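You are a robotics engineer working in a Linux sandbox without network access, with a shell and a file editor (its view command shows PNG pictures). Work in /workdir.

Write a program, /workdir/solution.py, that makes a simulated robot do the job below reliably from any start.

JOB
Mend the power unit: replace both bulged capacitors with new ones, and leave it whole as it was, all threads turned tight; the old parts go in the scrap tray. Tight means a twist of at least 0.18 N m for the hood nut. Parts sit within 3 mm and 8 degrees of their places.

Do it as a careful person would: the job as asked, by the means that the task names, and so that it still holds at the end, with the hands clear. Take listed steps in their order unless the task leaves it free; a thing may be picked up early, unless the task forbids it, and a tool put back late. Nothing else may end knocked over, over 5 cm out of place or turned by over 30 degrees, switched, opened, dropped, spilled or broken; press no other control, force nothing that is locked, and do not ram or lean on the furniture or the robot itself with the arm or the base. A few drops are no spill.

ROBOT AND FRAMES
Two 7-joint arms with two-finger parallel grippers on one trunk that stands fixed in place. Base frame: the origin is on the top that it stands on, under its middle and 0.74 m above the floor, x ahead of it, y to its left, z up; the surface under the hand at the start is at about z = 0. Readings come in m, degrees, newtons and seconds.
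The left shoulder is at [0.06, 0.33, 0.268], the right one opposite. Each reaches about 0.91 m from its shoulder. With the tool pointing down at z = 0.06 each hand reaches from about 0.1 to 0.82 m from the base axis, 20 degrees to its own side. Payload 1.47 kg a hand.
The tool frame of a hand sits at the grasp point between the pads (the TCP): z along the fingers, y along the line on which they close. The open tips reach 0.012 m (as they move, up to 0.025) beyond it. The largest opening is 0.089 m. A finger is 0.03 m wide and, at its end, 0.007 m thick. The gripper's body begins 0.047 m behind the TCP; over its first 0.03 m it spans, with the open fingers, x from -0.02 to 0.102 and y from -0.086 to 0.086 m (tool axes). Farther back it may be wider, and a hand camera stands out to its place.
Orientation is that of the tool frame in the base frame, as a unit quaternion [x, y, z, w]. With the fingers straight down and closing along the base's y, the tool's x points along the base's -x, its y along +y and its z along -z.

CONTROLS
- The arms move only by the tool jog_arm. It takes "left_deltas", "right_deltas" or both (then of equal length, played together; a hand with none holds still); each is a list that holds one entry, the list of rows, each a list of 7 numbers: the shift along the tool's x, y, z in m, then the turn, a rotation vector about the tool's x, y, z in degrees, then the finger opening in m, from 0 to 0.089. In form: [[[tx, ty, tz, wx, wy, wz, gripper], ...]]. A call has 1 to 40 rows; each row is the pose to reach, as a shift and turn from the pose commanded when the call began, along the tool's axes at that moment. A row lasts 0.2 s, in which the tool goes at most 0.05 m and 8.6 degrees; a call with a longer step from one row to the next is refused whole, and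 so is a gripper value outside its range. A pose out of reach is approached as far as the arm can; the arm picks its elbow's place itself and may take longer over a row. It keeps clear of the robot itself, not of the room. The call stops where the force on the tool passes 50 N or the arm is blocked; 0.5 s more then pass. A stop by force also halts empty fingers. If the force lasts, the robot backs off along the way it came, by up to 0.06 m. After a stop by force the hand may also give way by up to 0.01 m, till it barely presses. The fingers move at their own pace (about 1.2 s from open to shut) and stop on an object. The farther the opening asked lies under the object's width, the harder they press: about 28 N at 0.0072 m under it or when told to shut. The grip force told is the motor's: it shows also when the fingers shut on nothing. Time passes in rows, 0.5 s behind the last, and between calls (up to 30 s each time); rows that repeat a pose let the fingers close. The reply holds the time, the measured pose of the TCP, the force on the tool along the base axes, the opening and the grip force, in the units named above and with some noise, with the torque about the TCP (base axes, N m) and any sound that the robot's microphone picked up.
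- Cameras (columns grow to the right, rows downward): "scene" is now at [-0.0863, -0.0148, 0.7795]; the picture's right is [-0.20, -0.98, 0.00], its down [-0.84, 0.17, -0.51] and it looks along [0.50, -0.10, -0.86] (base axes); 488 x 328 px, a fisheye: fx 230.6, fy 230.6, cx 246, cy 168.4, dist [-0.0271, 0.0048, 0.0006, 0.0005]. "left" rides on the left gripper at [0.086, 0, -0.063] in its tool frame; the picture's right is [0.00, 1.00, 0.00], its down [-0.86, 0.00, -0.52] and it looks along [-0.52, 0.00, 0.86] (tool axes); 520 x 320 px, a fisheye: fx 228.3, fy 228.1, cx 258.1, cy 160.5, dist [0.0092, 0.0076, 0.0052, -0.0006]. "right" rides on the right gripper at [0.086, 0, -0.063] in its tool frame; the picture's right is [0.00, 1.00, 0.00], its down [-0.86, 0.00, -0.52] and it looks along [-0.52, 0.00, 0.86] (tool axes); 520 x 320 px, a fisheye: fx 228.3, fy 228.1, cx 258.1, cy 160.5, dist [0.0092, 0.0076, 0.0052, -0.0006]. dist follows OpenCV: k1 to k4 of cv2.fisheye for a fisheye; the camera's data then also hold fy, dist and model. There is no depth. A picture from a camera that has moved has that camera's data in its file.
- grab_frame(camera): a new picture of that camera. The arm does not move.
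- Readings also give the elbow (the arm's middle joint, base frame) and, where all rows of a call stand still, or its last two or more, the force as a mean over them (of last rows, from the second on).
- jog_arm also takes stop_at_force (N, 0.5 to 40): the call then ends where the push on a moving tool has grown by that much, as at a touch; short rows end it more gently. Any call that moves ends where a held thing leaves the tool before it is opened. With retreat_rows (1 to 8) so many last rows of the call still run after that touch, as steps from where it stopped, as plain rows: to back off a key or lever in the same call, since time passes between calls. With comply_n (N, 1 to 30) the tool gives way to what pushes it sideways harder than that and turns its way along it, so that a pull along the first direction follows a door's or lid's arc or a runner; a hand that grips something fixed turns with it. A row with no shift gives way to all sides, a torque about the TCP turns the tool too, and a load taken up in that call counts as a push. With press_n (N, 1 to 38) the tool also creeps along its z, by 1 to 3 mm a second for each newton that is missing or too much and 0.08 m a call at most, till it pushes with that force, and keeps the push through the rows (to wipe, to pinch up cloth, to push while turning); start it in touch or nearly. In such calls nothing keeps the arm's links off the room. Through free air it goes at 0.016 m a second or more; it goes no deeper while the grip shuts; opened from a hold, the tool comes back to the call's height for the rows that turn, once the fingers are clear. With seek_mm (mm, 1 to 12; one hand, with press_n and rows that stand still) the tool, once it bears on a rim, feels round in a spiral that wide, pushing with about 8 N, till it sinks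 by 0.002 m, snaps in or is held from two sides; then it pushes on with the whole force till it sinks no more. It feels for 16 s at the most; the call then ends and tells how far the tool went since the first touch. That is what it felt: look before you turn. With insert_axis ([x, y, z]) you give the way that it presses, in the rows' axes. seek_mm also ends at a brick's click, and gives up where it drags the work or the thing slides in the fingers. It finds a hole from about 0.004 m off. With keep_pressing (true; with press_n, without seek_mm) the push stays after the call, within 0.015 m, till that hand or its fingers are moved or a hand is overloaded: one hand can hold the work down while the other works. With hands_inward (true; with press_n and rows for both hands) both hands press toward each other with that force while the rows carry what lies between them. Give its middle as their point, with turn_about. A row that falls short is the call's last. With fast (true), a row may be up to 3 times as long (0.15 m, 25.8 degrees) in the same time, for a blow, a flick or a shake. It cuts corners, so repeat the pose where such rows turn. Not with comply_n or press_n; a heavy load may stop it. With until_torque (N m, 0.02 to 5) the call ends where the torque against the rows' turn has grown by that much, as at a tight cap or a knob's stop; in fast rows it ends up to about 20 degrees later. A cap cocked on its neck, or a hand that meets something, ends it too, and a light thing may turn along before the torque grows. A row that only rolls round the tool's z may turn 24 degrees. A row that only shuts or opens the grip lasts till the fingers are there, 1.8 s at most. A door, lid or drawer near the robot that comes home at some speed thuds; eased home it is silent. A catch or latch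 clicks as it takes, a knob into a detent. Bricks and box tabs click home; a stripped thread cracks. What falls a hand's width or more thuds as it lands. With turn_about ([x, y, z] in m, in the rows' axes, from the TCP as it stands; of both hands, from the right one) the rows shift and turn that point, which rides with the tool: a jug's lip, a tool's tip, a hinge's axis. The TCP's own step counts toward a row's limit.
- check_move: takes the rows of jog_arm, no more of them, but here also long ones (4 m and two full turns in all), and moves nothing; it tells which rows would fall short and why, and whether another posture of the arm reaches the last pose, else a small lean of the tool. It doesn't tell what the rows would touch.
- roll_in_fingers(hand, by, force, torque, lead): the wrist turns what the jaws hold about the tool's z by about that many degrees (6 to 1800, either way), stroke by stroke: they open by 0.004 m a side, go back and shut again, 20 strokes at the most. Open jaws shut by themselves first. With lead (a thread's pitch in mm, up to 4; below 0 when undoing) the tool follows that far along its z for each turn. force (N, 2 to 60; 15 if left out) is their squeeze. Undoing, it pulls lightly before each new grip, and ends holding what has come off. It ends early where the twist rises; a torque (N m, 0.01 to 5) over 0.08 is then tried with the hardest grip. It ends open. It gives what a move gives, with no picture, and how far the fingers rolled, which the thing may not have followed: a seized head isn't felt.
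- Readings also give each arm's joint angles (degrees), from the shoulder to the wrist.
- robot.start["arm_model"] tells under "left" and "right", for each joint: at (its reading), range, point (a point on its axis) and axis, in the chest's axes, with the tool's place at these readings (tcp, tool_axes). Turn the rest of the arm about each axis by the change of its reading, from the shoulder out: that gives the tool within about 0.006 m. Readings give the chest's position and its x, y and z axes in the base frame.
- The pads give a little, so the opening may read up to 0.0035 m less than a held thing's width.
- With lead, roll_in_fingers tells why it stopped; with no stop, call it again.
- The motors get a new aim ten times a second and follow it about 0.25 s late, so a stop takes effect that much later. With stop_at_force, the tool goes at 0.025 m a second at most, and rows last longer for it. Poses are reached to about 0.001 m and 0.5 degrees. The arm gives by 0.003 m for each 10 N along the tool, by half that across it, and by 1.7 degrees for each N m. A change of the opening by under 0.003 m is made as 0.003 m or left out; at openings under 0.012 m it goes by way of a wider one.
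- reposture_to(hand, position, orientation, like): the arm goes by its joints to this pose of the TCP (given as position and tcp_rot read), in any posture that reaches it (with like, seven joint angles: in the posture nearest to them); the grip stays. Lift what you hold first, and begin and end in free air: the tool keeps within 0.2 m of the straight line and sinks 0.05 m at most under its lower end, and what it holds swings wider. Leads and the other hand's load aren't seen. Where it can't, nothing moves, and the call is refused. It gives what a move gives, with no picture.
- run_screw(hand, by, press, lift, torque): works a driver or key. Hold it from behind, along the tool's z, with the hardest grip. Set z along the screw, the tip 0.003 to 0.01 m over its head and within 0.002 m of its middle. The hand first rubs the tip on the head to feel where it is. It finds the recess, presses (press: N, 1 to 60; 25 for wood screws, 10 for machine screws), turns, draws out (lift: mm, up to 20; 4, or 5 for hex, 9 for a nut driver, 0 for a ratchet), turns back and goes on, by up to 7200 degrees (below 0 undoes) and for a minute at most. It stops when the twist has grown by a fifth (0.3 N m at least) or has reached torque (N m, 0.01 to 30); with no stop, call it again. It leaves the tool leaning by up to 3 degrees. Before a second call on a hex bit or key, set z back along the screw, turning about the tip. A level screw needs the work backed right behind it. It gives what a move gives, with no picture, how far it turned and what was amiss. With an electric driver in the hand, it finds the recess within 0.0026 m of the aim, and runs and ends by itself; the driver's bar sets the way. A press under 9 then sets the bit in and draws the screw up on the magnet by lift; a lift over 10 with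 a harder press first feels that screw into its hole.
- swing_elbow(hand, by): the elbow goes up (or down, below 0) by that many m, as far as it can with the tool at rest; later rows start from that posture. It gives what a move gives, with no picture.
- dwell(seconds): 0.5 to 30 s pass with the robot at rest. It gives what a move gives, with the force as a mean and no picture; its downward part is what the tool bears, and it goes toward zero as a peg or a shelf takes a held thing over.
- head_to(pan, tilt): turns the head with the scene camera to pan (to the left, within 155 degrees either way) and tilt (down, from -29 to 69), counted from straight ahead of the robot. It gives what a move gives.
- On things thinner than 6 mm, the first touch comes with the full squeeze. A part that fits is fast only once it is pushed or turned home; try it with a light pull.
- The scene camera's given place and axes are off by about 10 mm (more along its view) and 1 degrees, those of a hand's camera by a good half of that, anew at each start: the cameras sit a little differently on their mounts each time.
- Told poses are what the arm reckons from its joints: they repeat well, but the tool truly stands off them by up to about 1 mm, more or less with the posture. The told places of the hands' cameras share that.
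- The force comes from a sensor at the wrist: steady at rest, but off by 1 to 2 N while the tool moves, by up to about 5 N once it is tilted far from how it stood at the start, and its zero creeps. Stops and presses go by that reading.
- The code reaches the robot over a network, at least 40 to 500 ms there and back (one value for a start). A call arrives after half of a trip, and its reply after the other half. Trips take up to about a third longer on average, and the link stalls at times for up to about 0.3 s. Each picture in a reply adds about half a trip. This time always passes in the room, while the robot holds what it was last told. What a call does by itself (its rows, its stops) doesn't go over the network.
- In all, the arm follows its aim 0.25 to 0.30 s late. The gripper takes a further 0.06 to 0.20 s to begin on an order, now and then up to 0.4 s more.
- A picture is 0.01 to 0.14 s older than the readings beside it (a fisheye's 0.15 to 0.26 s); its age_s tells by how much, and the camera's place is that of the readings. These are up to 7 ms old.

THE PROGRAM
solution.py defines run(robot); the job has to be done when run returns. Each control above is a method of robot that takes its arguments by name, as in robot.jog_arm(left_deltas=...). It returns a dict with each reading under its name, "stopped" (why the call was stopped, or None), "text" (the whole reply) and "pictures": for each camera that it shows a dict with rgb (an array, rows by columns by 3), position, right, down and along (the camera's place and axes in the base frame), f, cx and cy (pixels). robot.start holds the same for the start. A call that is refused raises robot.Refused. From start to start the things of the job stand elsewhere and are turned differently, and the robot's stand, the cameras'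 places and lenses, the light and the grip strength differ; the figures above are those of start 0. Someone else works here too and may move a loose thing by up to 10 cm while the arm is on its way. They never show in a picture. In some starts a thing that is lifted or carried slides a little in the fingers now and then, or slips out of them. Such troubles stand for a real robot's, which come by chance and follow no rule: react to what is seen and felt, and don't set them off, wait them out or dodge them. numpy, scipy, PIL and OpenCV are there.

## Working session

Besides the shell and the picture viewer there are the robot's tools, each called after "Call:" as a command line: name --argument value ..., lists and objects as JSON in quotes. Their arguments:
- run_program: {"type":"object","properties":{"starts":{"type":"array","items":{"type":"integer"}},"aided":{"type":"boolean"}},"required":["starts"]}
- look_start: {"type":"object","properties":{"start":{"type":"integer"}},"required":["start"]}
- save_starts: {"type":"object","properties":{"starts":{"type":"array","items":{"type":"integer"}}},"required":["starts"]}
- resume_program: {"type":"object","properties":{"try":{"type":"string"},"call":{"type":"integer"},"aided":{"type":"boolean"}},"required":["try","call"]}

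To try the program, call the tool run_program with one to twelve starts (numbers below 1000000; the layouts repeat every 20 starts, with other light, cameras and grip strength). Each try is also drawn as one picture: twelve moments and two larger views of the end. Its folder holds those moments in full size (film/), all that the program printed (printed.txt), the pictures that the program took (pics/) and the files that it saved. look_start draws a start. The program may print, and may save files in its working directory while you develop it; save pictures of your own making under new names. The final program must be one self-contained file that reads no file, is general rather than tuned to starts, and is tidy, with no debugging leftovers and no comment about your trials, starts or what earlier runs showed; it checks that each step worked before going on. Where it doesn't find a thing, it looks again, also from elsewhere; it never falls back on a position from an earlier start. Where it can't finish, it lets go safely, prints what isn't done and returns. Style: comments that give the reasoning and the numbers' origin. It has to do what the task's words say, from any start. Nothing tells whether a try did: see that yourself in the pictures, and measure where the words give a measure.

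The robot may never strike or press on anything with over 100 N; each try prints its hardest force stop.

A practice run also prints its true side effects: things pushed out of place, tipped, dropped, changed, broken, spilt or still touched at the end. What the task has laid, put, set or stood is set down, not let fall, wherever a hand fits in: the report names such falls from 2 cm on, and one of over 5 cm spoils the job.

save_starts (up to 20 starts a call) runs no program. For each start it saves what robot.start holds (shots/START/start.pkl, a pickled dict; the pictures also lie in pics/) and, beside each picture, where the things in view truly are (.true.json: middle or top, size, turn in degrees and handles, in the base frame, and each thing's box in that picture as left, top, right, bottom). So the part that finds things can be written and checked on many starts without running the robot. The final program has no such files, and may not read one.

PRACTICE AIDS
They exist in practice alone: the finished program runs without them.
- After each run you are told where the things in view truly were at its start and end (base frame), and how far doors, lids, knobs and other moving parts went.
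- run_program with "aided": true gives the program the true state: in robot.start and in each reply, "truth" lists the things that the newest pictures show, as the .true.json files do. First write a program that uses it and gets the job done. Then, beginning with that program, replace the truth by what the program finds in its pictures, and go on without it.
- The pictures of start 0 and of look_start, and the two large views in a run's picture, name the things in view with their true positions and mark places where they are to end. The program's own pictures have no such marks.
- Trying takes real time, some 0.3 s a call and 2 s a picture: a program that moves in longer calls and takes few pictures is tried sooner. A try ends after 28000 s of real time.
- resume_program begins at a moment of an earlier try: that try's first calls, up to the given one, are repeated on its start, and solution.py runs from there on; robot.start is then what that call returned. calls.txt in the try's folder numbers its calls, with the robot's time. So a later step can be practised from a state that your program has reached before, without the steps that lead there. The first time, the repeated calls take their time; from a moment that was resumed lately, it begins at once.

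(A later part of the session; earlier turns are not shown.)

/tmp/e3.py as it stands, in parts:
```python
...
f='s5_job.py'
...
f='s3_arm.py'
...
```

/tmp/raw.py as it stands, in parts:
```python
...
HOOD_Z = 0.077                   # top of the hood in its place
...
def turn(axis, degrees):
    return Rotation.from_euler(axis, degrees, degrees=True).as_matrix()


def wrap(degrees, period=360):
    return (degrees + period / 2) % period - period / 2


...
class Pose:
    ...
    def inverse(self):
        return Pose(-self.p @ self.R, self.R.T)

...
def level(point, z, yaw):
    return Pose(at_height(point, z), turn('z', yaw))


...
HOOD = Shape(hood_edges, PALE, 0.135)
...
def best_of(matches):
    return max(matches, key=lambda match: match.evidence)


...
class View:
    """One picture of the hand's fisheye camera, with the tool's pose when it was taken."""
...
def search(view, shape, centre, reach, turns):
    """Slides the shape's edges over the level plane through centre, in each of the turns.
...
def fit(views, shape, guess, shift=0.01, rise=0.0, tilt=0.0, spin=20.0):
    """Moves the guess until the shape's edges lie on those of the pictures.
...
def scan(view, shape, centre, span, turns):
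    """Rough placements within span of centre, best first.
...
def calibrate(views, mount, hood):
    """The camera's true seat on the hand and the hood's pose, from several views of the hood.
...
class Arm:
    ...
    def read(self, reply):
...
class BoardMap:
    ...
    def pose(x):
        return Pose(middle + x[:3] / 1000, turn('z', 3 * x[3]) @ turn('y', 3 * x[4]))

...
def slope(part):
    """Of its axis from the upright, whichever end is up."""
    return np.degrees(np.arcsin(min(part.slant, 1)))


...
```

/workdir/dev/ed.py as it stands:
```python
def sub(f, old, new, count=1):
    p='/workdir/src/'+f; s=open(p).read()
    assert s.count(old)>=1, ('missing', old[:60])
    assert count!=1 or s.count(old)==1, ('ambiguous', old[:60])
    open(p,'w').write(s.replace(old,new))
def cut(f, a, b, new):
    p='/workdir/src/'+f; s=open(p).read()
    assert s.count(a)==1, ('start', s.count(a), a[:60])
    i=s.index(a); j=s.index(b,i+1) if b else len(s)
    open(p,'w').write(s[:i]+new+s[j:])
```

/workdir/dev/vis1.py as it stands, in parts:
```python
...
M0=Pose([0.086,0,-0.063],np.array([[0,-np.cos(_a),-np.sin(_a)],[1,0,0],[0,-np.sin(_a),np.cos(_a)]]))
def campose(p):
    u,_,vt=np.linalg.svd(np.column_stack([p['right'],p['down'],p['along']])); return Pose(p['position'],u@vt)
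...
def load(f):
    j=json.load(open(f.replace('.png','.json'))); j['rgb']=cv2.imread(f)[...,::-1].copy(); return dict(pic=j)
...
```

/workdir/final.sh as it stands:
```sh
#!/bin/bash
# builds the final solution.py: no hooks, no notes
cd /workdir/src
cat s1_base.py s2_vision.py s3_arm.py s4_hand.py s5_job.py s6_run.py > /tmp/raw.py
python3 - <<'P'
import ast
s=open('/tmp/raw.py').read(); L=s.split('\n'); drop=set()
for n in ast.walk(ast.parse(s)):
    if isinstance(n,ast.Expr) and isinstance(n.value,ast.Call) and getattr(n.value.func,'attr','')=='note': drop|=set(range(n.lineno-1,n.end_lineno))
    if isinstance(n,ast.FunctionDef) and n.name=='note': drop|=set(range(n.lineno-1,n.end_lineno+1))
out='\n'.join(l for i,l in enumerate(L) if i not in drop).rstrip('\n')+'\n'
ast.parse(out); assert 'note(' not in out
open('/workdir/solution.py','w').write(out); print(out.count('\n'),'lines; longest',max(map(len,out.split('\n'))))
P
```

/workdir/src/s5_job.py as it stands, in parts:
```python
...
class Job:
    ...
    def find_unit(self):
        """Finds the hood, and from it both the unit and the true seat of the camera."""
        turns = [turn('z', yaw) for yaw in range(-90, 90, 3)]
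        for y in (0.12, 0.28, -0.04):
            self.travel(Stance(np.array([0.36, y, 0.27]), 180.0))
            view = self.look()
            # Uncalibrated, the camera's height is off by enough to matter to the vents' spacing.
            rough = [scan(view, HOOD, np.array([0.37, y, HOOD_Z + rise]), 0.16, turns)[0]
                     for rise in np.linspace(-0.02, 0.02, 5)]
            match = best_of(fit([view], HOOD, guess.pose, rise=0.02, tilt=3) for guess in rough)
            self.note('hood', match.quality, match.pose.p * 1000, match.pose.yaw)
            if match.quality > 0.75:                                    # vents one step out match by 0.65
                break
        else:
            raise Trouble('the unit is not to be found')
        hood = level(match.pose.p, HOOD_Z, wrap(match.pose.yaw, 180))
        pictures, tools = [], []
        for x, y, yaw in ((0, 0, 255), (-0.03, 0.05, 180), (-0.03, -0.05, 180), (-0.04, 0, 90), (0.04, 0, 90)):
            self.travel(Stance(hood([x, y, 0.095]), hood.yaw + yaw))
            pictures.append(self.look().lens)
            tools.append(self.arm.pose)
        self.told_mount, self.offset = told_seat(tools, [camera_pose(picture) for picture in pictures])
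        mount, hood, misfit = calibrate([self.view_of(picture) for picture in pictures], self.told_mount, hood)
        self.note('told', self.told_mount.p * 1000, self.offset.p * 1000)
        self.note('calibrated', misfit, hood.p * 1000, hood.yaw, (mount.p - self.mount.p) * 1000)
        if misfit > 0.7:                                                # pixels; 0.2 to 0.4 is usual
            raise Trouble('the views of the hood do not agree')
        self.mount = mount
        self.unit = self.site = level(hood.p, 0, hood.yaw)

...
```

```bash
cd /workdir; cat dev/inside.py | head -40; python3 dev/inside.py 046_start234 046_start235 046_start236 046_start237 046_start238 046_start239 046_start242 046_start243 046_start244 046_start245 046_start246 046_start261; cmp solution.py final_v4.py && echo same
```

```text
import sys,glob,json,cv2,numpy as np
rows=[]
for d in sys.argv[1:]:
    c=[]
    for j in sorted(glob.glob(d+'/pics/*_left.json'),key=lambda f:int(f.split('/')[-1].split('_')[0])):
        m=json.load(open(j))
        if abs(m['position'][2]-0.218)<0.004 and m['right'][0]**2>0.97 and m['position'][0]>0.33 and m['along'][1]>0:
            im=cv2.imread(j[:-4]+'png'); mid=im[150:300,200:320].reshape(-1,3).astype(int)
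            c.append((j,im,np.mean(mid[:,2]>1.6*mid[:,0]+8)))
    c=[x for x in c if x[2]>0.25]
    # last two distinct sightings of the open unit: without and with the bar
    red=lambda im:np.mean((im[100:300,245:275,2].astype(int)>2.4*im[100:300,245:275,1].astype(int)+10))
    wb=[x for x in c if red(x[1])>0.2]; nb=[x for x in c if red(x[1])<=0.2]
    t=[cv2.resize(x[1][60:320,160:360],None,fx=1.25,fy=1.25,interpolation=cv2.INTER_CUBIC) for x in (nb[-1],(wb or c)[-1])]
    t=np.hstack(t); cv2.putText(t,d.split('start')[-1],(4,18),0,0.6,(0,255,0),2); rows.append(t)
while len(rows)%3: rows.append(rows[0]*0)
cv2.imwrite('/workdir/view/a.png',np.vstack([np.hstack(rows[i:i+3]) for i in range(0,len(rows),3)]))
sameTraceback (most recent call last):
  File "/workdir/dev/inside.py", line 14, in <module>
    t=[cv2.resize(x[1][60:320,160:360],None,fx=1.25,fy=1.25,interpolation=cv2.INTER_CUBIC) for x in (nb[-1],(wb or c)[-1])]
                                                                                                     ~~^^^^
IndexError: list index out of range
```

View /workdir/view/a.png

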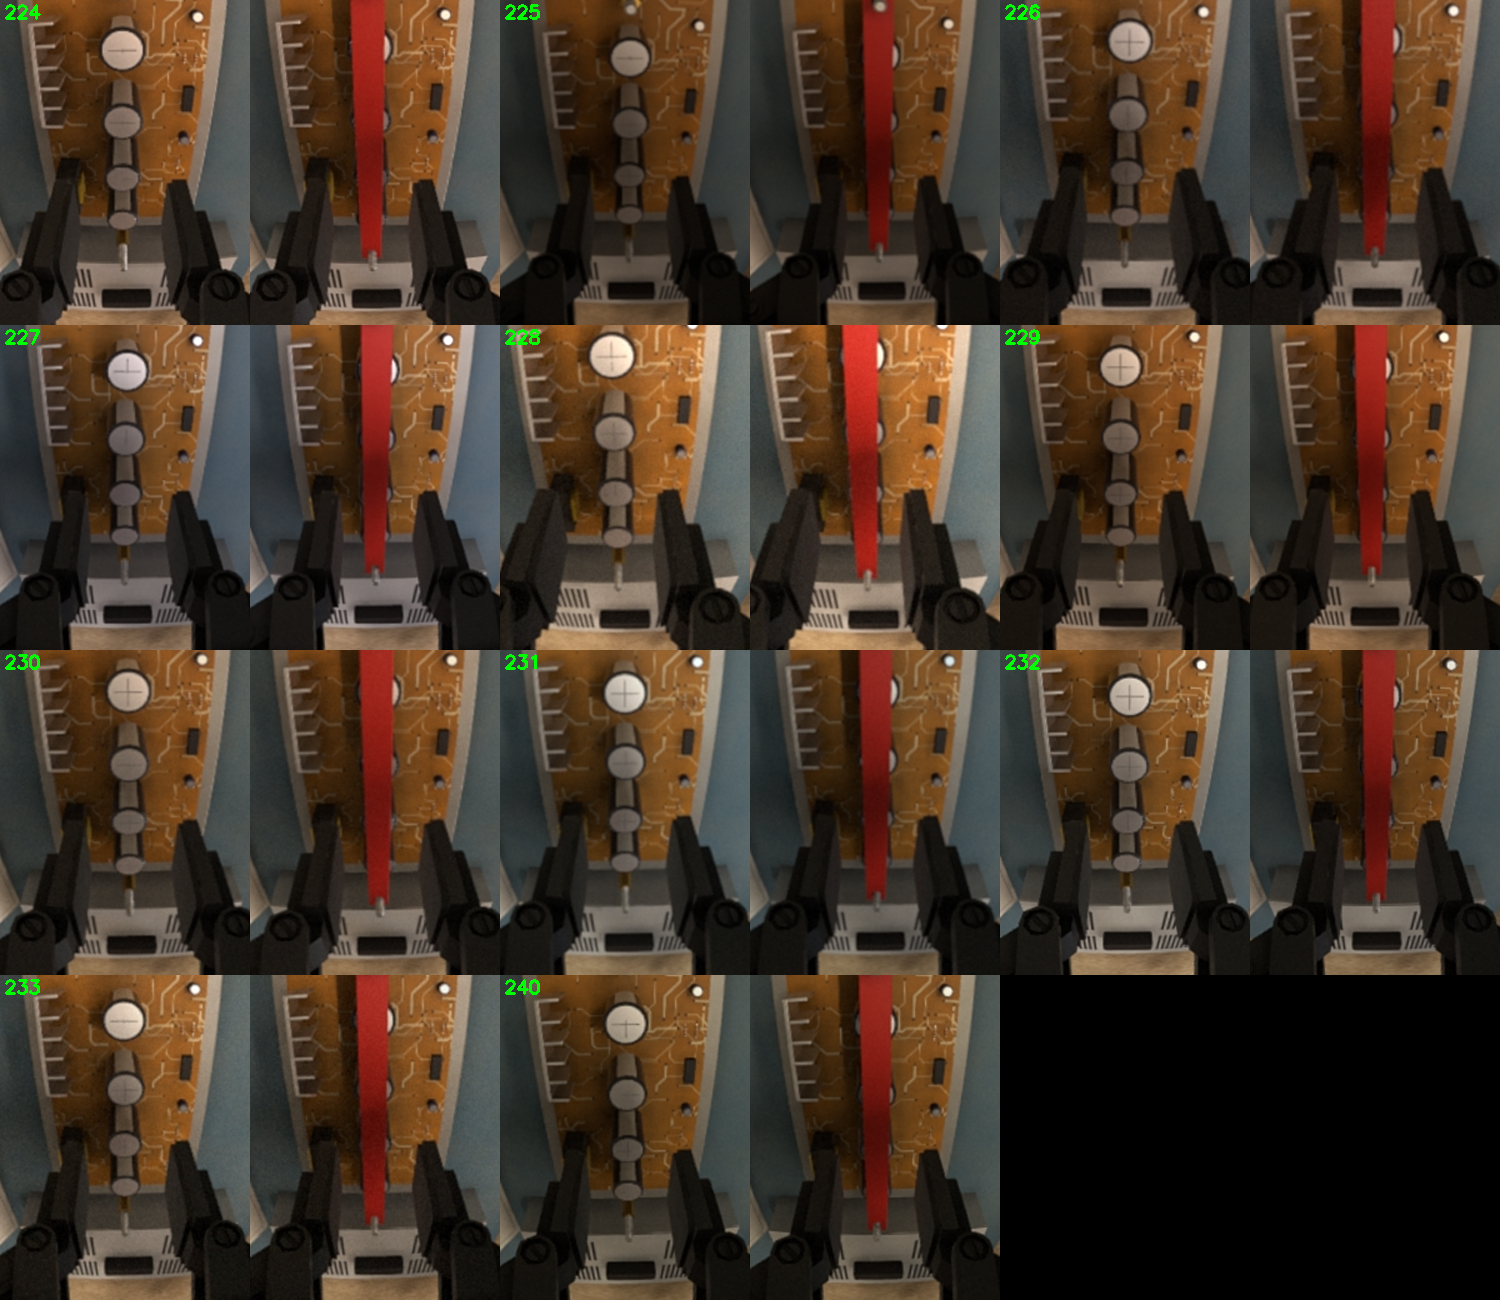

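```bash
cd /workdir; rm view/a.png; python3 dev/inside.py runs/046_start{234,235,236,237,238,239,242,243,244,245,246,261} && ls -l view/a.png
```

```text
-rw-r--r-- 1 agent agent 2854545 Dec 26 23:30 view/a.png
```

View /workdir/view/a.png

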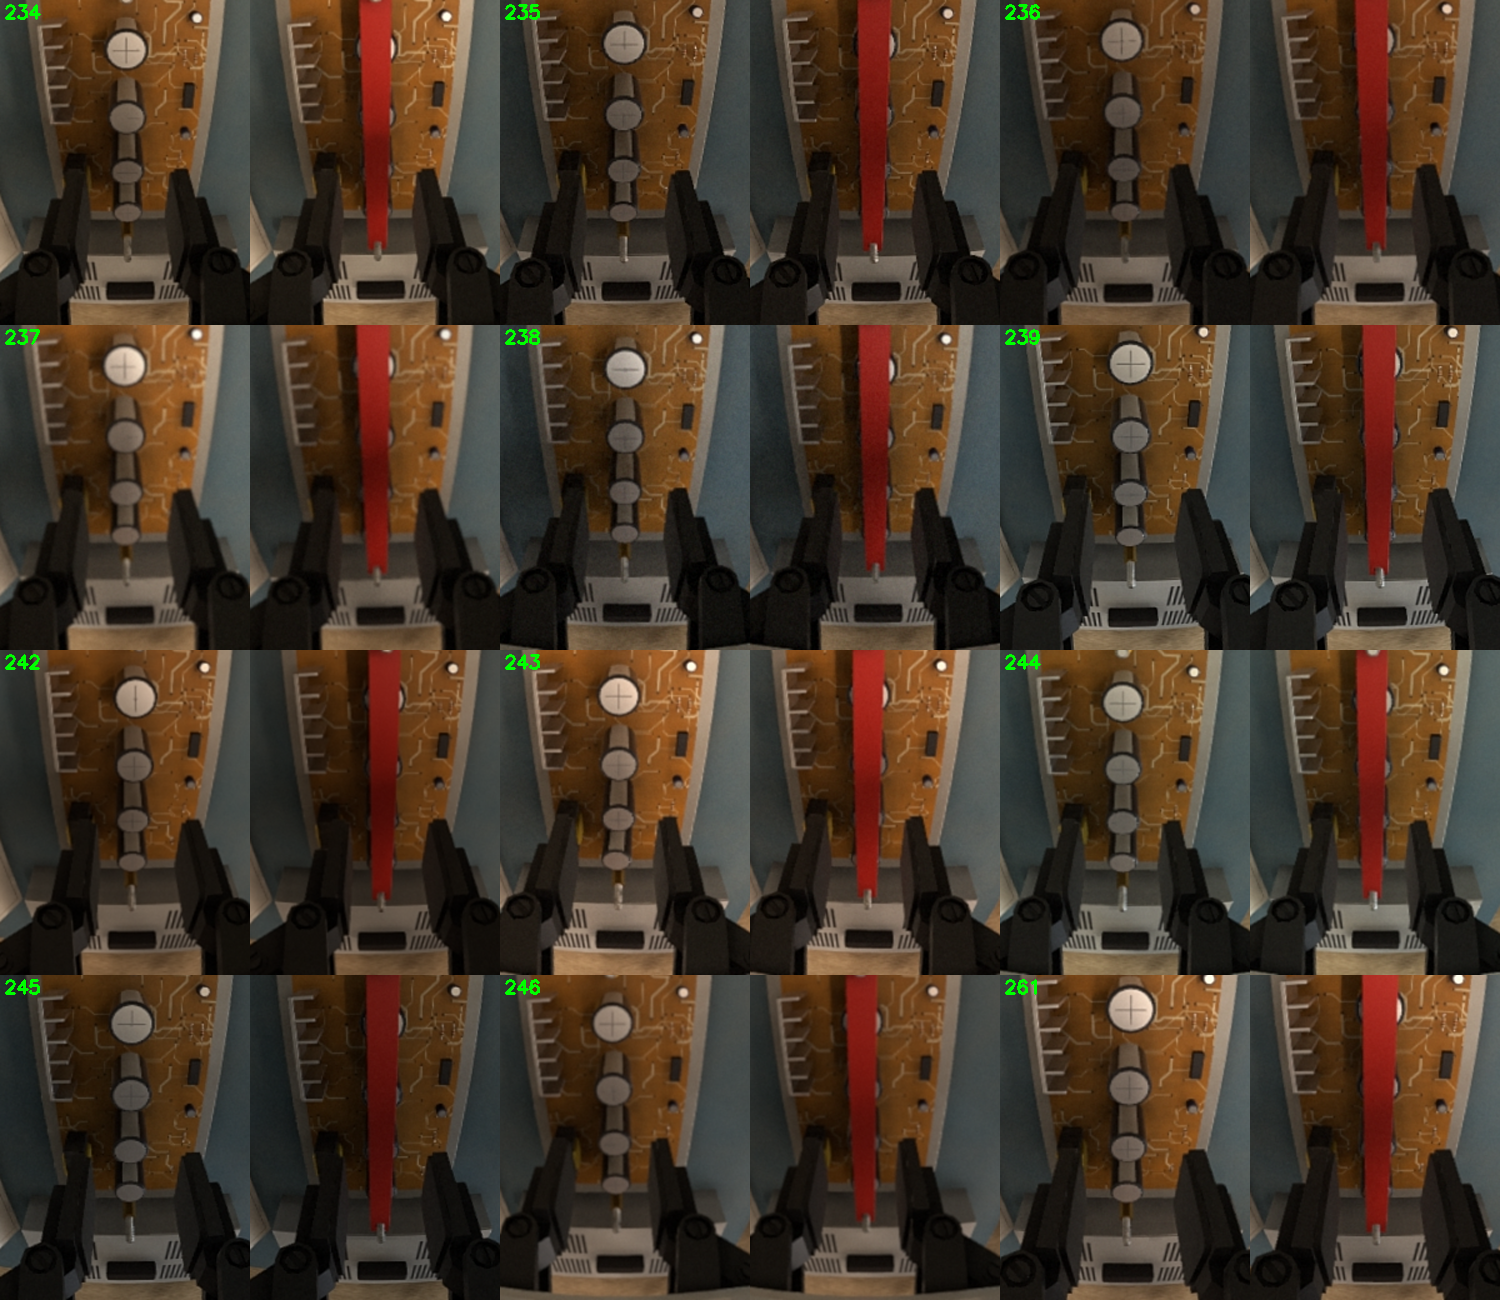

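```bash
cd /workdir; cat dev/off.py | head -50; grep -n 'def calibrate' -A42 src/s2_vision.py; head -32 runs/046_start261/calls.txt; ls runs/046_start261/pics | head -30
```

```text
# offline views of a run without logs
exec(open('/workdir/dev/vis1.py').read())
def offline(run,hood_xy):
    fs=sorted(glob.glob(f'/workdir/runs/{run}/pics/*_left.png'),key=lambda f:int(f.split('/')[-1].split('_')[0]))[1:]
    P={int(f.split('/')[-1].split('_')[0]):f for f in fs}
    def mk(n,mount,w=0.036):
        p=load(P[n])['pic']; return View(p,campose(p)@M0.inverse(),mount,w)
    ks=sorted(P)[1:6]
    v0=mk(sorted(P)[0],M0,0.089)
    mount,hood,mis=calibrate([mk(k,M0,0.089) for k in ks],M0,level(np.array([*hood_xy,HOOD_Z]),HOOD_Z,0))
    print('calib',mis,hood.p)
    j=Job.__new__(Job); j.unit=j.site=level(hood.p,0,hood.yaw); j.loose={'hood':j.unit@level(HOOD_PART.rest,MAT_Z+HOOD_H,90)}; j.mount=mount; j.tray=j.holder=None; j.filled=set(SOCKETS); j.note=lambda *a:None
    return j,(lambda n,w=0.036: mk(n,mount,w))
487:def calibrate(views, mount, hood):
488-    """The camera's true seat on the hand and the hood's pose, from several views of the hood.
489-
490-    The told seat is off by some millimetres, more than a pin's or a stud's play.  The hood's
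491-    vents make a sharp pattern, and only the true seat lets all views agree on where it is."""
492-    marks = rectangle(0.05, 0.085, 0)
493-    for doubt in (0.02, 0.01, 0.0):                                     # of the camera's height
494-        views = [View(view.lens, view.tool, mount, view.opening) for view in views]
495-        seen = []
496-        for view in views:
497-            rough = [search(view, HOOD, hood.p + [0, 0, rise], 0.025, [hood.R @ turn('z', a) for a in (-2, 0, 2)])[0]
498-                     for rise in np.arange(-doubt, doubt + 0.001, 0.01)]
499-            match = best_of(fit([view], HOOD, guess.pose, rise=0.02, tilt=3) for guess in rough)
500-            if match.quality > 0.4:
501-                seen.append((view, view.pixels(match.pose(marks))))
502-        if len(seen) < 4:
503-            return mount, hood, np.inf
504-
505-        def solution(x):
506-            units = np.repeat([0.001, 1], 3)                            # mm and degrees
507-            return mount.nudged(x[:6] * units), hood.nudged([x[6], x[7], 0, 0, 0, x[8]] * units)
508-
509-        def misfit(x):
510-            seat, place = solution(x)
511-            for view, _ in seen:
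512-                view.eye = view.tool @ seat
513-            return np.concatenate([(view.pixels(place(marks)) - pixels).ravel() for view, pixels in seen])
514-
515-        result = least_squares(misfit, np.zeros(9), loss='soft_l1', f_scale=0.5)
516-        mount, hood = solution(result.x)
517-    return mount, hood, np.sqrt(np.mean(result.fun ** 2))
518-
519-
1 4.2 s jog_arm
2 9.6 s jog_arm
3 9.7 s grab_frame
4 16.1 s jog_arm
5 16.2 s grab_frame
6 19.1 s jog_arm
7 19.2 s grab_frame
8 20.9 s jog_arm
9 21.0 s grab_frame
10 24.3 s jog_arm
11 24.4 s grab_frame
12 25.9 s jog_arm
13 25.9 s grab_frame
14 32.9 s jog_arm
15 33.0 s grab_frame
16 39.5 s jog_arm
17 39.6 s grab_frame
18 42.5 s jog_arm
19 42.5 s grab_frame
20 44.2 s jog_arm
21 44.3 s grab_frame
22 47.6 s jog_arm
23 47.7 s grab_frame
24 49.2 s jog_arm
25 49.3 s grab_frame
26 54.9 s jog_arm
27 55.1 s grab_frame
28 57.4 s jog_arm
29 57.5 s grab_frame
30 58.6 s jog_arm
31 59.6 s jog_arm
32 61.2 s jog_arm
000_left.json
000_left.png
000_right.json
000_right.png
000_scene.json
000_scene.png
004_left.json
004_left.png
007_left.json
007_left.png
009_left.json
009_left.png
011_left.json
011_left.png
014_left.json
014_left.png
016_left.json
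016_left.png
019_left.json
019_left.png
022_left.json
022_left.png
024_left.json
024_left.png
026_left.json
026_left.png
029_left.json
029_left.png
031_left.json
031_left.png
```

```bash
cd /workdir; grep -nE 'open\(|pickle|truth|import |print\(|TODO|debug|start [0-9]|trial' solution.py; cat dev/g.py
```

```text
6:from collections import namedtuple
7:from contextlib import suppress
8:from functools import lru_cache
9:from typing import Callable, NamedTuple
11:import cv2
12:import numpy as np
13:from scipy.optimize import least_squares, minimize
14:from scipy.spatial.transform import Rotation
821:            print('the elbow stays as it is')
1527:                print(f'letting go: {trouble}')
2249:                print(f'{step.__name__.replace("_", " ")}: {trouble}')
2275:            print(f'Stopped: {error}.  Not done: ' + ', '.join(what for what, *_ in steps[done:]) + '.')
2277:    print('Done: both capacitors are replaced, the old ones are in the tray and the nuts are tight.')
import sys,cv2,numpy as np
d=sys.argv[1]; cols=int(sys.argv[2]); s=float(sys.argv[3]); ims=[]
for n in sys.argv[4:]:
    im=cv2.imread(f'{d}/pics/{int(n):03d}_left.png'); im=cv2.resize(im,None,fx=s,fy=s,interpolation=cv2.INTER_CUBIC); cv2.putText(im,n,(5,20),0,0.6,(255,255,0),2); ims.append(im)
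while len(ims)%cols: ims.append(ims[0]*0)
cv2.imwrite('/workdir/view/b.png',np.vstack([np.hstack(ims[i:i+cols]) for i in range(0,len(ims),cols)]))
```

```bash
cd /workdir; cat dev/vis1.py | head -30; cat > dev/cal2.py <<'P'
exec(open('/workdir/dev/vis1.py').read())
run='046_start261'
fs=sorted(glob.glob(f'/workdir/runs/{run}/pics/*_left.png'),key=lambda f:int(f.split('/')[-1].split('_')[0]))[1:]
def mk(f,mount,w=0.089):
    p=load(f)['pic']; return View(p,campose(p)@M0.inverse(),mount,w)
turns=[turn('z',y) for y in range(-90,90,3)]
for k in (0,6):
    v=mk(fs[k],M0)
    rough=[scan(v,HOOD,np.array([0.37,0.12,HOOD_Z+r]),0.16,turns)[0] for r in np.linspace(-0.02,0.02,5)]
    m=best_of(fit([v],HOOD,g.pose,rise=0.02,tilt=3) for g in rough)
    print('first view',m.quality,m.pose.p,m.pose.yaw)
    hood=level(m.pose.p,HOOD_Z,wrap(m.pose.yaw,180))
    views=[mk(f,M0) for f in fs[k+1:k+6]]
    for view in views:
        rough=[search(view,HOOD,hood.p+[0,0,r],0.025,[hood.R@turn('z',a) for a in (-2,0,2)])[0] for r in np.arange(-0.02,0.021,0.01)]
        mm=best_of(fit([view],HOOD,g.pose,rise=0.02,tilt=3) for g in rough); print('  ',round(mm.quality,2),np.round(mm.pose.p*1000,1),round(mm.pose.yaw,1))
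    mount,hood,mis=calibrate(views,M0,hood); print(k,mis,hood.p,(mount.p-M0.p)*1000)
P
python3 dev/cal2.py; python3 dev/g.py runs/046_start261 3 1 4 7 9 11 14 16
```

```text
import pickle, glob, json, time, sys
exec(open('/workdir/src/s1_base.py').read()); exec(open('/workdir/src/s2_vision.py').read())
def save(name, im): cv2.imwrite('/workdir/view/'+name+'.png', np.clip(im,0,255).astype(np.uint8)[...,::-1])
def shots(d): return [pickle.load(open(f,'rb')) for f in sorted(glob.glob(f'/workdir/runs/{d}/shot_*.pkl'))]
_a=np.arctan2(0.5175,0.8557)
M0=Pose([0.086,0,-0.063],np.array([[0,-np.cos(_a),-np.sin(_a)],[1,0,0],[0,-np.sin(_a),np.cos(_a)]]))
def campose(p):
    u,_,vt=np.linalg.svd(np.column_stack([p['right'],p['down'],p['along']])); return Pose(p['position'],u@vt)
def mkview(s,mount=M0):
    t=campose(s['pic'])@M0.inverse()
    if 'p' in s: t.p=np.array(s['p'])
    return View(s['pic'],t,mount,0.089)
def load(f):
    j=json.load(open(f.replace('.png','.json'))); j['rgb']=cv2.imread(f)[...,::-1].copy(); return dict(pic=j)
def draw(view,shape,pose,sc=4,half=50,im=None,size=None):
    c=view.pixels(pose.p); 
    if size: sc=size/(2*half)
    Mx=np.array([[-sc,0,sc*(half+c[0])],[0,-sc,sc*(half+c[1])]])
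    n=int(2*half*sc)
    im=cv2.warpAffine(255*(view.rgb/255)**0.7,Mx,(n,n),flags=cv2.INTER_CUBIC)
    im=np.clip(im,0,255).astype(np.uint8)
    for a,b in view.pixels(pose(shape.edges(pose.local(view.eye.p))))@Mx[:,:2].T+Mx[:,2]:
        m=(a+b)/2; cv2.circle(im,tuple(int(v*16) for v in m),16,(0,255,0),-1,cv2.LINE_AA,4)
    return im
def grid(ims,cols):
    h=max(i.shape[0] for i in ims); w=max(i.shape[1] for i in ims)
    ims=[np.pad(i,((0,h-i.shape[0]),(0,w-i.shape[1]),(0,0))) for i in ims]; ims+=[ims[0]*0]*(-len(ims)%cols)
    return np.vstack([np.hstack(ims[i:i+cols]) for i in range(0,len(ims),cols)])
def tr(s,name): return [t for t in s['truth'] if t['name']==name and 'centre' in t]
for _f in ('s3_arm','s4_hand','s5_job'): exec(open(f'/workdir/src/{_f}.py').read())
first view 0.9770558943471964 [0.41 0.05 0.09] -0.8174393777393997
   0.66 [404.5  51.3  87.8] -1.2
   0.68 [411.2  52.2  97.8] -0.7
   0.65 [412.3  46.1  96.4] -0.9
   0.68 [396.2  46.6  88.1] -0.5
   0.65 [397.3  47.7  88.7] -0.9
0 7.751414643724352 [0.4  0.05 0.08] [-3.68 -5.64 15.76]
first view 0.9766877066602617 [0.41 0.05 0.09] -0.8226972046707509
   0.69 [405.4  57.9  95.1] -0.9
   0.59 [408.2  40.2  88. ] -0.7
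   0.68 [409.7  46.2  87.5] -0.9
   0.65 [396.2  46.4  88.4] -0.6
   0.68 [395.9  47.6  88.1] -0.4
6 2.4062894550749565 [0.4  0.05 0.08] [-2.18 -4.71 14.13]
```

View /workdir/view/b.png

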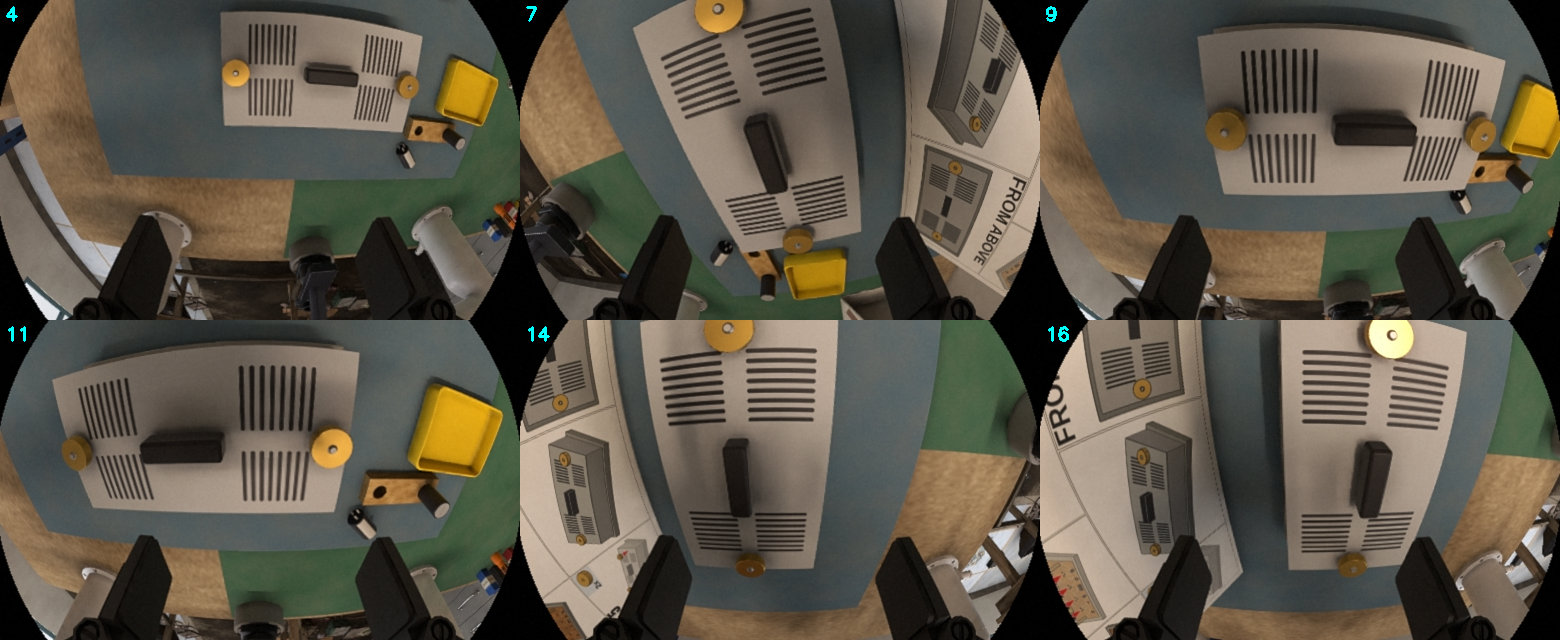

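```bash
cd /workdir; nproc; grep -n 'def told_seat' -A22 src/s2_vision.py; grep -n '^def fit' -A48 src/s2_vision.py; grep -n '^class View' -A22 src/s2_vision.py; cat > dev/cal3.py <<'P'
import os; os.environ['OMP_NUM_THREADS']='1'; os.environ['OPENBLAS_NUM_THREADS']='1'
exec(open('/workdir/dev/vis1.py').read())
cv2.setNumThreads(1)
turns=[turn('z',y) for y in range(-90,90,3)]
def one(arg):
    run,k=arg
    fs=sorted(glob.glob(f'{run}/pics/*_left.png'),key=lambda f:int(f.split('/')[-1].split('_')[0]))[1:]
    def mk(f,mount,w=0.089):
        p=load(f)['pic']; return View(p,campose(p)@M0.inverse(),mount,w)
    v=mk(fs[k],M0)
    rough=[scan(v,HOOD,np.array([0.37,0.12,HOOD_Z+r]),0.16,turns)[0] for r in np.linspace(-0.02,0.02,5)]
    m=best_of(fit([v],HOOD,g.pose,rise=0.02,tilt=3) for g in rough)
    hood=level(m.pose.p,HOOD_Z,wrap(m.pose.yaw,180))
    views=[mk(f,M0) for f in fs[k+1:k+6]]
    a=calibrate(views,M0,hood)
    M1=v.tool.inverse()@level(m.pose.p,HOOD_Z,m.pose.yaw)@m.pose.inverse()@v.eye
    b=calibrate(views,M1,hood)
    return f"{run[-12:]} {k} q{m.quality:.2f} z{m.pose.p[2]*1000-77:.0f} tilt{slope(m.pose):.1f} old {a[2]:.2f} new {b[2]:.2f} mount {np.round((b[0].p-M0.p)*1000,1)} diff {np.linalg.norm(a[0].p-b[0].p)*1000:.2f} {np.linalg.norm(a[1].p-b[1].p)*1000:.2f}"
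from multiprocessing import get_context
jobs=[('/workdir/runs/046_start261',0),('/workdir/runs/046_start261',6)]+[(r,0) for b in ('034','037','041','046') for r in sorted(glob.glob(f'/workdir/runs/{b}_start*')) if not r.endswith('261')]
with get_context('fork').Pool(min(8,os.cpu_count())) as P:
    for l in P.imap(one,jobs): print(l,flush=True)
P
time timeout 500 python3 dev/cal3.py
```

```text
2
476:def told_seat(tools, cameras):
477-    """Where the told camera sits on the told tool, and the offset between the two kinds of reading.
478-
479-    The offset, about 1 mm, stays put in the base frame; so turning the hand tells the two apart."""
480-    terms = np.vstack([np.hstack([tool.R, np.eye(3, 2)]) for tool in tools])
481-    gaps = np.concatenate([camera.p - tool.p for tool, camera in zip(tools, cameras)])
482-    x = np.linalg.lstsq(terms, gaps, rcond=None)[0]
483-    R = Rotation.from_matrix([tool.R.T @ camera.R for tool, camera in zip(tools, cameras)]).mean().as_matrix()
484-    return Pose(x[:3], R), Pose([*x[3:], 0])
485-
486-
487-def calibrate(views, mount, hood):
488-    """The camera's true seat on the hand and the hood's pose, from several views of the hood.
489-
490-    The told seat is off by some millimetres, more than a pin's or a stud's play.  The hood's
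491-    vents make a sharp pattern, and only the true seat lets all views agree on where it is."""
492-    marks = rectangle(0.05, 0.085, 0)
493-    for doubt in (0.02, 0.01, 0.0):                                     # of the camera's height
494-        views = [View(view.lens, view.tool, mount, view.opening) for view in views]
495-        seen = []
496-        for view in views:
497-            rough = [search(view, HOOD, hood.p + [0, 0, rise], 0.025, [hood.R @ turn('z', a) for a in (-2, 0, 2)])[0]
498-                     for rise in np.arange(-doubt, doubt + 0.001, 0.01)]
304:def fit(views, shape, guess, shift=0.01, rise=0.0, tilt=0.0, spin=20.0):
305-    """Moves the guess until the shape's edges lie on those of the pictures.
306-
307-    shift, rise, tilt and spin (about the part's own z) say how far the guess may be off."""
308-    slack = np.maximum([shift, shift, rise, tilt, tilt, spin], 1e-7)
309-    step = np.zeros(6)
310-    for reach in (3.0, 2.0, 1.5, 1.5):
311-        traces = [(view, trace(view, shape, guess.nudged(step * slack), reach)) for view in views]
312-        traces = [(view, found) for view, found in traces if found]
313-
314-        def misfit(step):
315-            pose = guess.nudged(step * slack)
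316-            return np.concatenate([step] + [((view.pixels(pose(middles)) * normals).sum(1) - goals) * found
317-                                            * np.sqrt(np.minimum(lengths, 6) / 2)
318-                                            for view, (middles, normals, lengths, goals, found, _) in traces])
319-
320-        step = least_squares(misfit, step, loss='soft_l1', f_scale=0.5, max_nfev=6).x
321-    pose = guess.nudged(step * slack)
322-    traces = [found for found in (trace(view, shape, pose, 0.125) for view in views) if found]
323-    lengths = np.concatenate([[0]] + [found[2] for found in traces])
324-    agreement = np.concatenate([[0]] + [found[5] for found in traces])
325-    whole = sum(np.linalg.norm(left_normals(view.pixels(pose(shape.edges(pose.local(view.eye.p))))), axis=1).sum()
326-                for view in views)
327-    # Edges outside the picture count half against the match, so that a sliver cannot pass.
328-    quality = lengths @ agreement / max((lengths.sum() + whole) / 2, 1)
329-    return Match(pose, quality, lengths @ (agreement - 0.4))
330-
331-
332-def refine(view, shape, guess):
333-    """Fits a shape that is expected within 12 mm and 8 degrees of the guess, at its height."""
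334-    turns = [guess.R @ turn('z', angle) for angle in range(-8, 9, 2)]
335-    return fit([view], shape, search(view, shape, guess.p, 0.012, turns)[0].pose)
336-
337-
338-def triangulate(views, shape, guess):
339-    """Fits a shape to several views, its height being unsure along the first one's line of sight."""
340-    sight = (guess.p - views[0].eye.p) / (guess.p[2] - views[0].eye.p[2])
341-    return best_of(fit(views, shape, Pose(guess.p + rise * sight, guess.R), rise=0.004)
342-                   for rise in np.linspace(-0.008, 0.008, 5))
343-
344-
345-def aslant(views, shape, guess):
346-    """Fits a fallen nut or bar that may rest on other things, its height and slope being unknown."""
347-    if shape is NUT:
348-        groups = [[np.eye(3)]] + [[turn('z', yaw) @ turn('y', angle)]
349-                                  for angle in (25, 55, 90) for yaw in range(0, 360, 40)]
350-    else:
351-        groups = [[turn('z', guess.yaw + yaw) @ turn('x', angle) for yaw in range(-12, 13, 3)]
352-                  for angle in range(-24, 25, 6)]
195:class View:
196-    """One picture of the hand's fisheye camera, with the tool's pose when it was taken."""
197-
198-    def __init__(self, picture, tool, mount, opening):
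199-        self.lens, self.rgb = picture, picture['rgb'].astype(np.float32)
200-        self.tool, self.eye, self.opening = tool, tool @ mount, opening
201-        self.gradients = {}
202-
203-    def pixels(self, points):
204-        ray = self.eye.local(points)
205-        radius = np.hypot(ray[..., 0], ray[..., 1]) + 1e-12
206-        angle = np.arctan2(radius, ray[..., 2])
207-        scale = angle * np.polyval([*self.lens['dist'][::-1], 1], angle ** 2) / radius
208-        return ray[..., :2] * scale[..., None] * [self.lens['f'], self.lens['fy']] + [self.lens['cx'], self.lens['cy']]
209-
210-    def shows(self, points):
211-        """Which points are in the picture and not behind a finger."""
212-        pixels = self.pixels(points)
213-        seen = np.all((pixels > 4) & (pixels < np.subtract(self.rgb.shape[1::-1], 5)), -1)
214-        eye = self.tool.local(self.eye.p)
215-        sight = self.tool.local(points) - eye
216-        for x in (0.015, 0.005, -0.005, -0.015):                        # slices through the fingers
217-            share = (x - eye[0]) / np.minimum(sight[..., 0], -1e-9)
046_start261 0 q0.98 z15 tilt0.6 old 7.75 new 0.24 mount [-8.4 -3.6 15. ] diff 5.22 1.11
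046_start261 6 q0.98 z16 tilt0.6 old 2.41 new 0.18 mount [-8.5 -3.5 14.9] diff 6.48 0.85
034_start200 0 q0.98 z7 tilt0.2 old 0.15 new 0.15 mount [-4.1  3.2  6.3] diff 0.01 0.00
034_start201 0 q0.98 z7 tilt0.2 old 0.26 new 0.26 mount [-5.4  1.5  5.9] diff 0.01 0.00
034_start202 0 q0.96 z8 tilt0.5 old 0.23 new 0.23 mount [-2.2 -2.9  7.3] diff 0.00 0.00
034_start203 0 q0.97 z-4 tilt0.3 old 0.16 new 0.16 mount [ 3.3 -4.7 -4.9] diff 0.01 0.00
034_start204 0 q0.97 z13 tilt0.3 old 0.27 new 0.27 mount [-2.4  3.8 11.6] diff 0.01 0.00
034_start205 0 q0.97 z9 tilt0.3 old 0.27 new 0.27 mount [4.2 8.8 7.8] diff 0.00 0.00
034_start206 0 q0.97 z6 tilt0.3 old 1.03 new 0.24 mount [-8.2  4.1  5.6] diff 7.52 0.07
034_start207 0 q0.98 z10 tilt0.2 old 0.19 new 0.19 mount [-1.6  7.6  9.2] diff 0.01 0.00
034_start208 0 q0.98 z7 tilt0.7 old 0.29 new 0.29 mount [-2.1  2.8  7.4] diff 0.00 0.00
034_start209 0 q0.97 z-10 tilt1.0 old 0.21 new 0.21 mount [-0.2  2.6 -9.6] diff 0.01 0.00
034_start210 0 q0.97 z-0 tilt0.5 old 0.28 new 0.28 mount [-6.5 -2.7 -0.7] diff 0.01 0.00
034_start211 0 q0.97 z-2 tilt0.5 old 0.21 new 0.21 mount [ 2.   1.2 -2.7] diff 0.00 0.00
037_start212 0 q0.97 z-4 tilt0.3 old 0.21 new 0.21 mount [-4.1  5.6 -4.3] diff 0.00 0.00
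037_start213 0 q0.97 z-2 tilt0.5 old 0.16 new 0.16 mount [-2.7  8.  -2.2] diff 0.00 0.00
037_start214 0 q0.98 z4 tilt1.0 old 0.16 new 0.15 mount [ 1.  -0.4  3.5] diff 0.01 0.00
037_start215 0 q0.97 z7 tilt0.3 old 0.20 new 0.20 mount [-8.8  5.5  6.5] diff 0.01 0.00
037_start216 0 q0.97 z-8 tilt0.2 old 0.17 new 0.17 mount [ 6.3  0.4 -8.2] diff 0.02 0.00
037_start217 0 q0.96 z3 tilt0.5 old 0.18 new 0.18 mount [-5.1  6.3  3.1] diff 0.00 0.00
037_start218 0 q0.97 z-6 tilt0.9 old 0.13 new 0.13 mount [ 0.8  3.2 -5.2] diff 0.01 0.00
037_start219 0 q0.97 z12 tilt0.6 old 0.17 new 0.17 mount [-2.2 -0.2 11.7] diff 0.00 0.00
037_start220 0 q0.98 z-3 tilt0.5 old 0.15 new 0.15 mount [ 2.5 -0.3 -3.1] diff 0.00 0.00
037_start221 0 q0.95 z-2 tilt0.3 old 0.24 new 0.24 mount [ 1.5  6.3 -3.9] diff 0.01 0.00
037_start222 0 q0.97 z-3 tilt0.5 old 0.20 new 0.20 mount [-2.6  4.8 -2.5] diff 0.01 0.00
037_start223 0 q0.97 z-8 tilt0.5 old 0.16 new 0.16 mount [ 3.1  4.7 -8.8] diff 0.01 0.00
041_start224 0 q0.97 z8 tilt0.3 old 0.18 new 0.18 mount [-1.2  0.8  7.5] diff 0.01 0.00
041_start225 0 q0.96 z-4 tilt0.4 old 0.20 new 0.20 mount [ 8.6 -1.8 -3.9] diff 0.01 0.00
041_start226 0 q0.95 z6 tilt0.5 old 0.18 new 0.18 mount [-5.8 -2.   5.9] diff 0.00 0.00
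041_start227 0 q0.97 z-1 tilt0.8 old 0.23 new 0.23 mount [ 1.8 -3.8 -1.3] diff 0.01 0.00
041_start228 0 q0.96 z12 tilt0.9 old 0.22 new 0.22 mount [-9.3  6.4 12.2] diff 0.00 0.00
041_start229 0 q0.97 z2 tilt0.1 old 0.21 new 0.21 mount [-2.1  1.3  0.6] diff 0.00 0.00
041_start230 0 q0.97 z6 tilt0.5 old 0.19 new 0.19 mount [-3.8 -2.1  5.3] diff 0.01 0.00
041_start231 0 q0.97 z2 tilt0.3 old 0.17 new 0.17 mount [-2.1 -1.3  1.8] diff 0.01 0.00
041_start232 0 q0.98 z3 tilt1.1 old 0.25 new 0.25 mount [ 1.6 -4.7  3.3] diff 0.01 0.00
041_start233 0 q0.97 z-1 tilt0.7 old 0.19 new 0.19 mount [ 0.4 -2.6 -1.2] diff 0.01 0.00
041_start240 0 q0.98 z4 tilt0.4 old 0.22 new 0.22 mount [ 1.7 -1.9  3.2] diff 0.00 0.00
041_start241 0 q0.98 z-1 tilt0.9 old 0.19 new 0.19 mount [-10.3  -0.8  -2.3] diff 0.01 0.00
046_start234 0 q0.98 z-2 tilt0.4 old 0.18 new 0.18 mount [ 3.2 -1.1 -2. ] diff 0.00 0.00
046_start235 0 q0.98 z4 tilt1.1 old 0.14 new 0.14 mount [ 0.4 -2.3  3.8] diff 0.00 0.00
046_start236 0 q0.97 z3 tilt0.1 old 0.14 new 0.14 mount [-3.4  0.6  2.8] diff 0.01 0.00
046_start237 0 q0.95 z2 tilt0.9 old 0.21 new 0.21 mount [-2.  -2.1  1.6] diff 0.01 0.00
046_start238 0 q0.97 z-3 tilt0.3 old 0.20 new 0.20 mount [ 1.1 -0.7 -4. ] diff 0.01 0.00
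046_start239 0 q0.98 z5 tilt0.6 old 0.21 new 0.21 mount [-4.4 -4.2  5.4] diff 0.00 0.00
046_start242 0 q0.97 z-1 tilt0.4 old 0.12 new 0.12 mount [ 2.7 -6.5 -1.4] diff 0.01 0.00
046_start243 0 q0.97 z-3 tilt0.3 old 0.18 new 0.18 mount [ 1.6  2.2 -3.4] diff 0.00 0.00
046_start244 0 q0.98 z-4 tilt0.4 old 0.14 new 0.14 mount [ 5.2  1.3 -4.5] diff 0.01 0.00
046_start245 0 q0.98 z6 tilt0.4 old 2.24 new 0.18 mount [ 0.7 -4.1  5.8] diff 10.89 1.72
046_start246 0 q0.93 z-5 tilt0.8 old 0.23 new 0.24 mount [ 2.6  4.5 -6.4] diff 0.01 0.00
real	4m27.643s
user	8m34.858s
sys	0m4.259s
```

```bash
cd /workdir; cp -r src src_bak14; python3 - <<'P'
import sys; sys.path.insert(0,'dev')
from ed import sub
f='s5_job.py'
sub(f,'''        hood = level(match.pose.p, HOOD_Z, wrap(match.pose.yaw, 180))
        pictures, tools = [], []
''','''        hood = level(match.pose.p, HOOD_Z, wrap(match.pose.yaw, 180))
        # The hood is level and of known height, so this one view already corrects the camera's height and tilt.
        mount = view.tool.inverse() @ level(hood.p, HOOD_Z, match.pose.yaw) @ match.pose.inverse() @ view.eye
        pictures, tools = [], []
''')
sub(f,'''for picture in pictures], self.told_mount, hood)''','''for picture in pictures], mount, hood)''')
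P
./final.sh; cp solution.py final_v5.py; diff final_v4.py final_v5.py
```

```text
2279 lines; longest 120
1334a1335,1336
>         # The hood is level and of known height, so this one view already corrects the camera's height and tilt.
>         mount = view.tool.inverse() @ level(hood.p, HOOD_Z, match.pose.yaw) @ match.pose.inverse() @ view.eye
1341c1343
<         mount, hood, misfit = calibrate([self.view_of(picture) for picture in pictures], self.told_mount, hood)
---
>         mount, hood, misfit = calibrate([self.view_of(picture) for picture in pictures], mount, hood)
```

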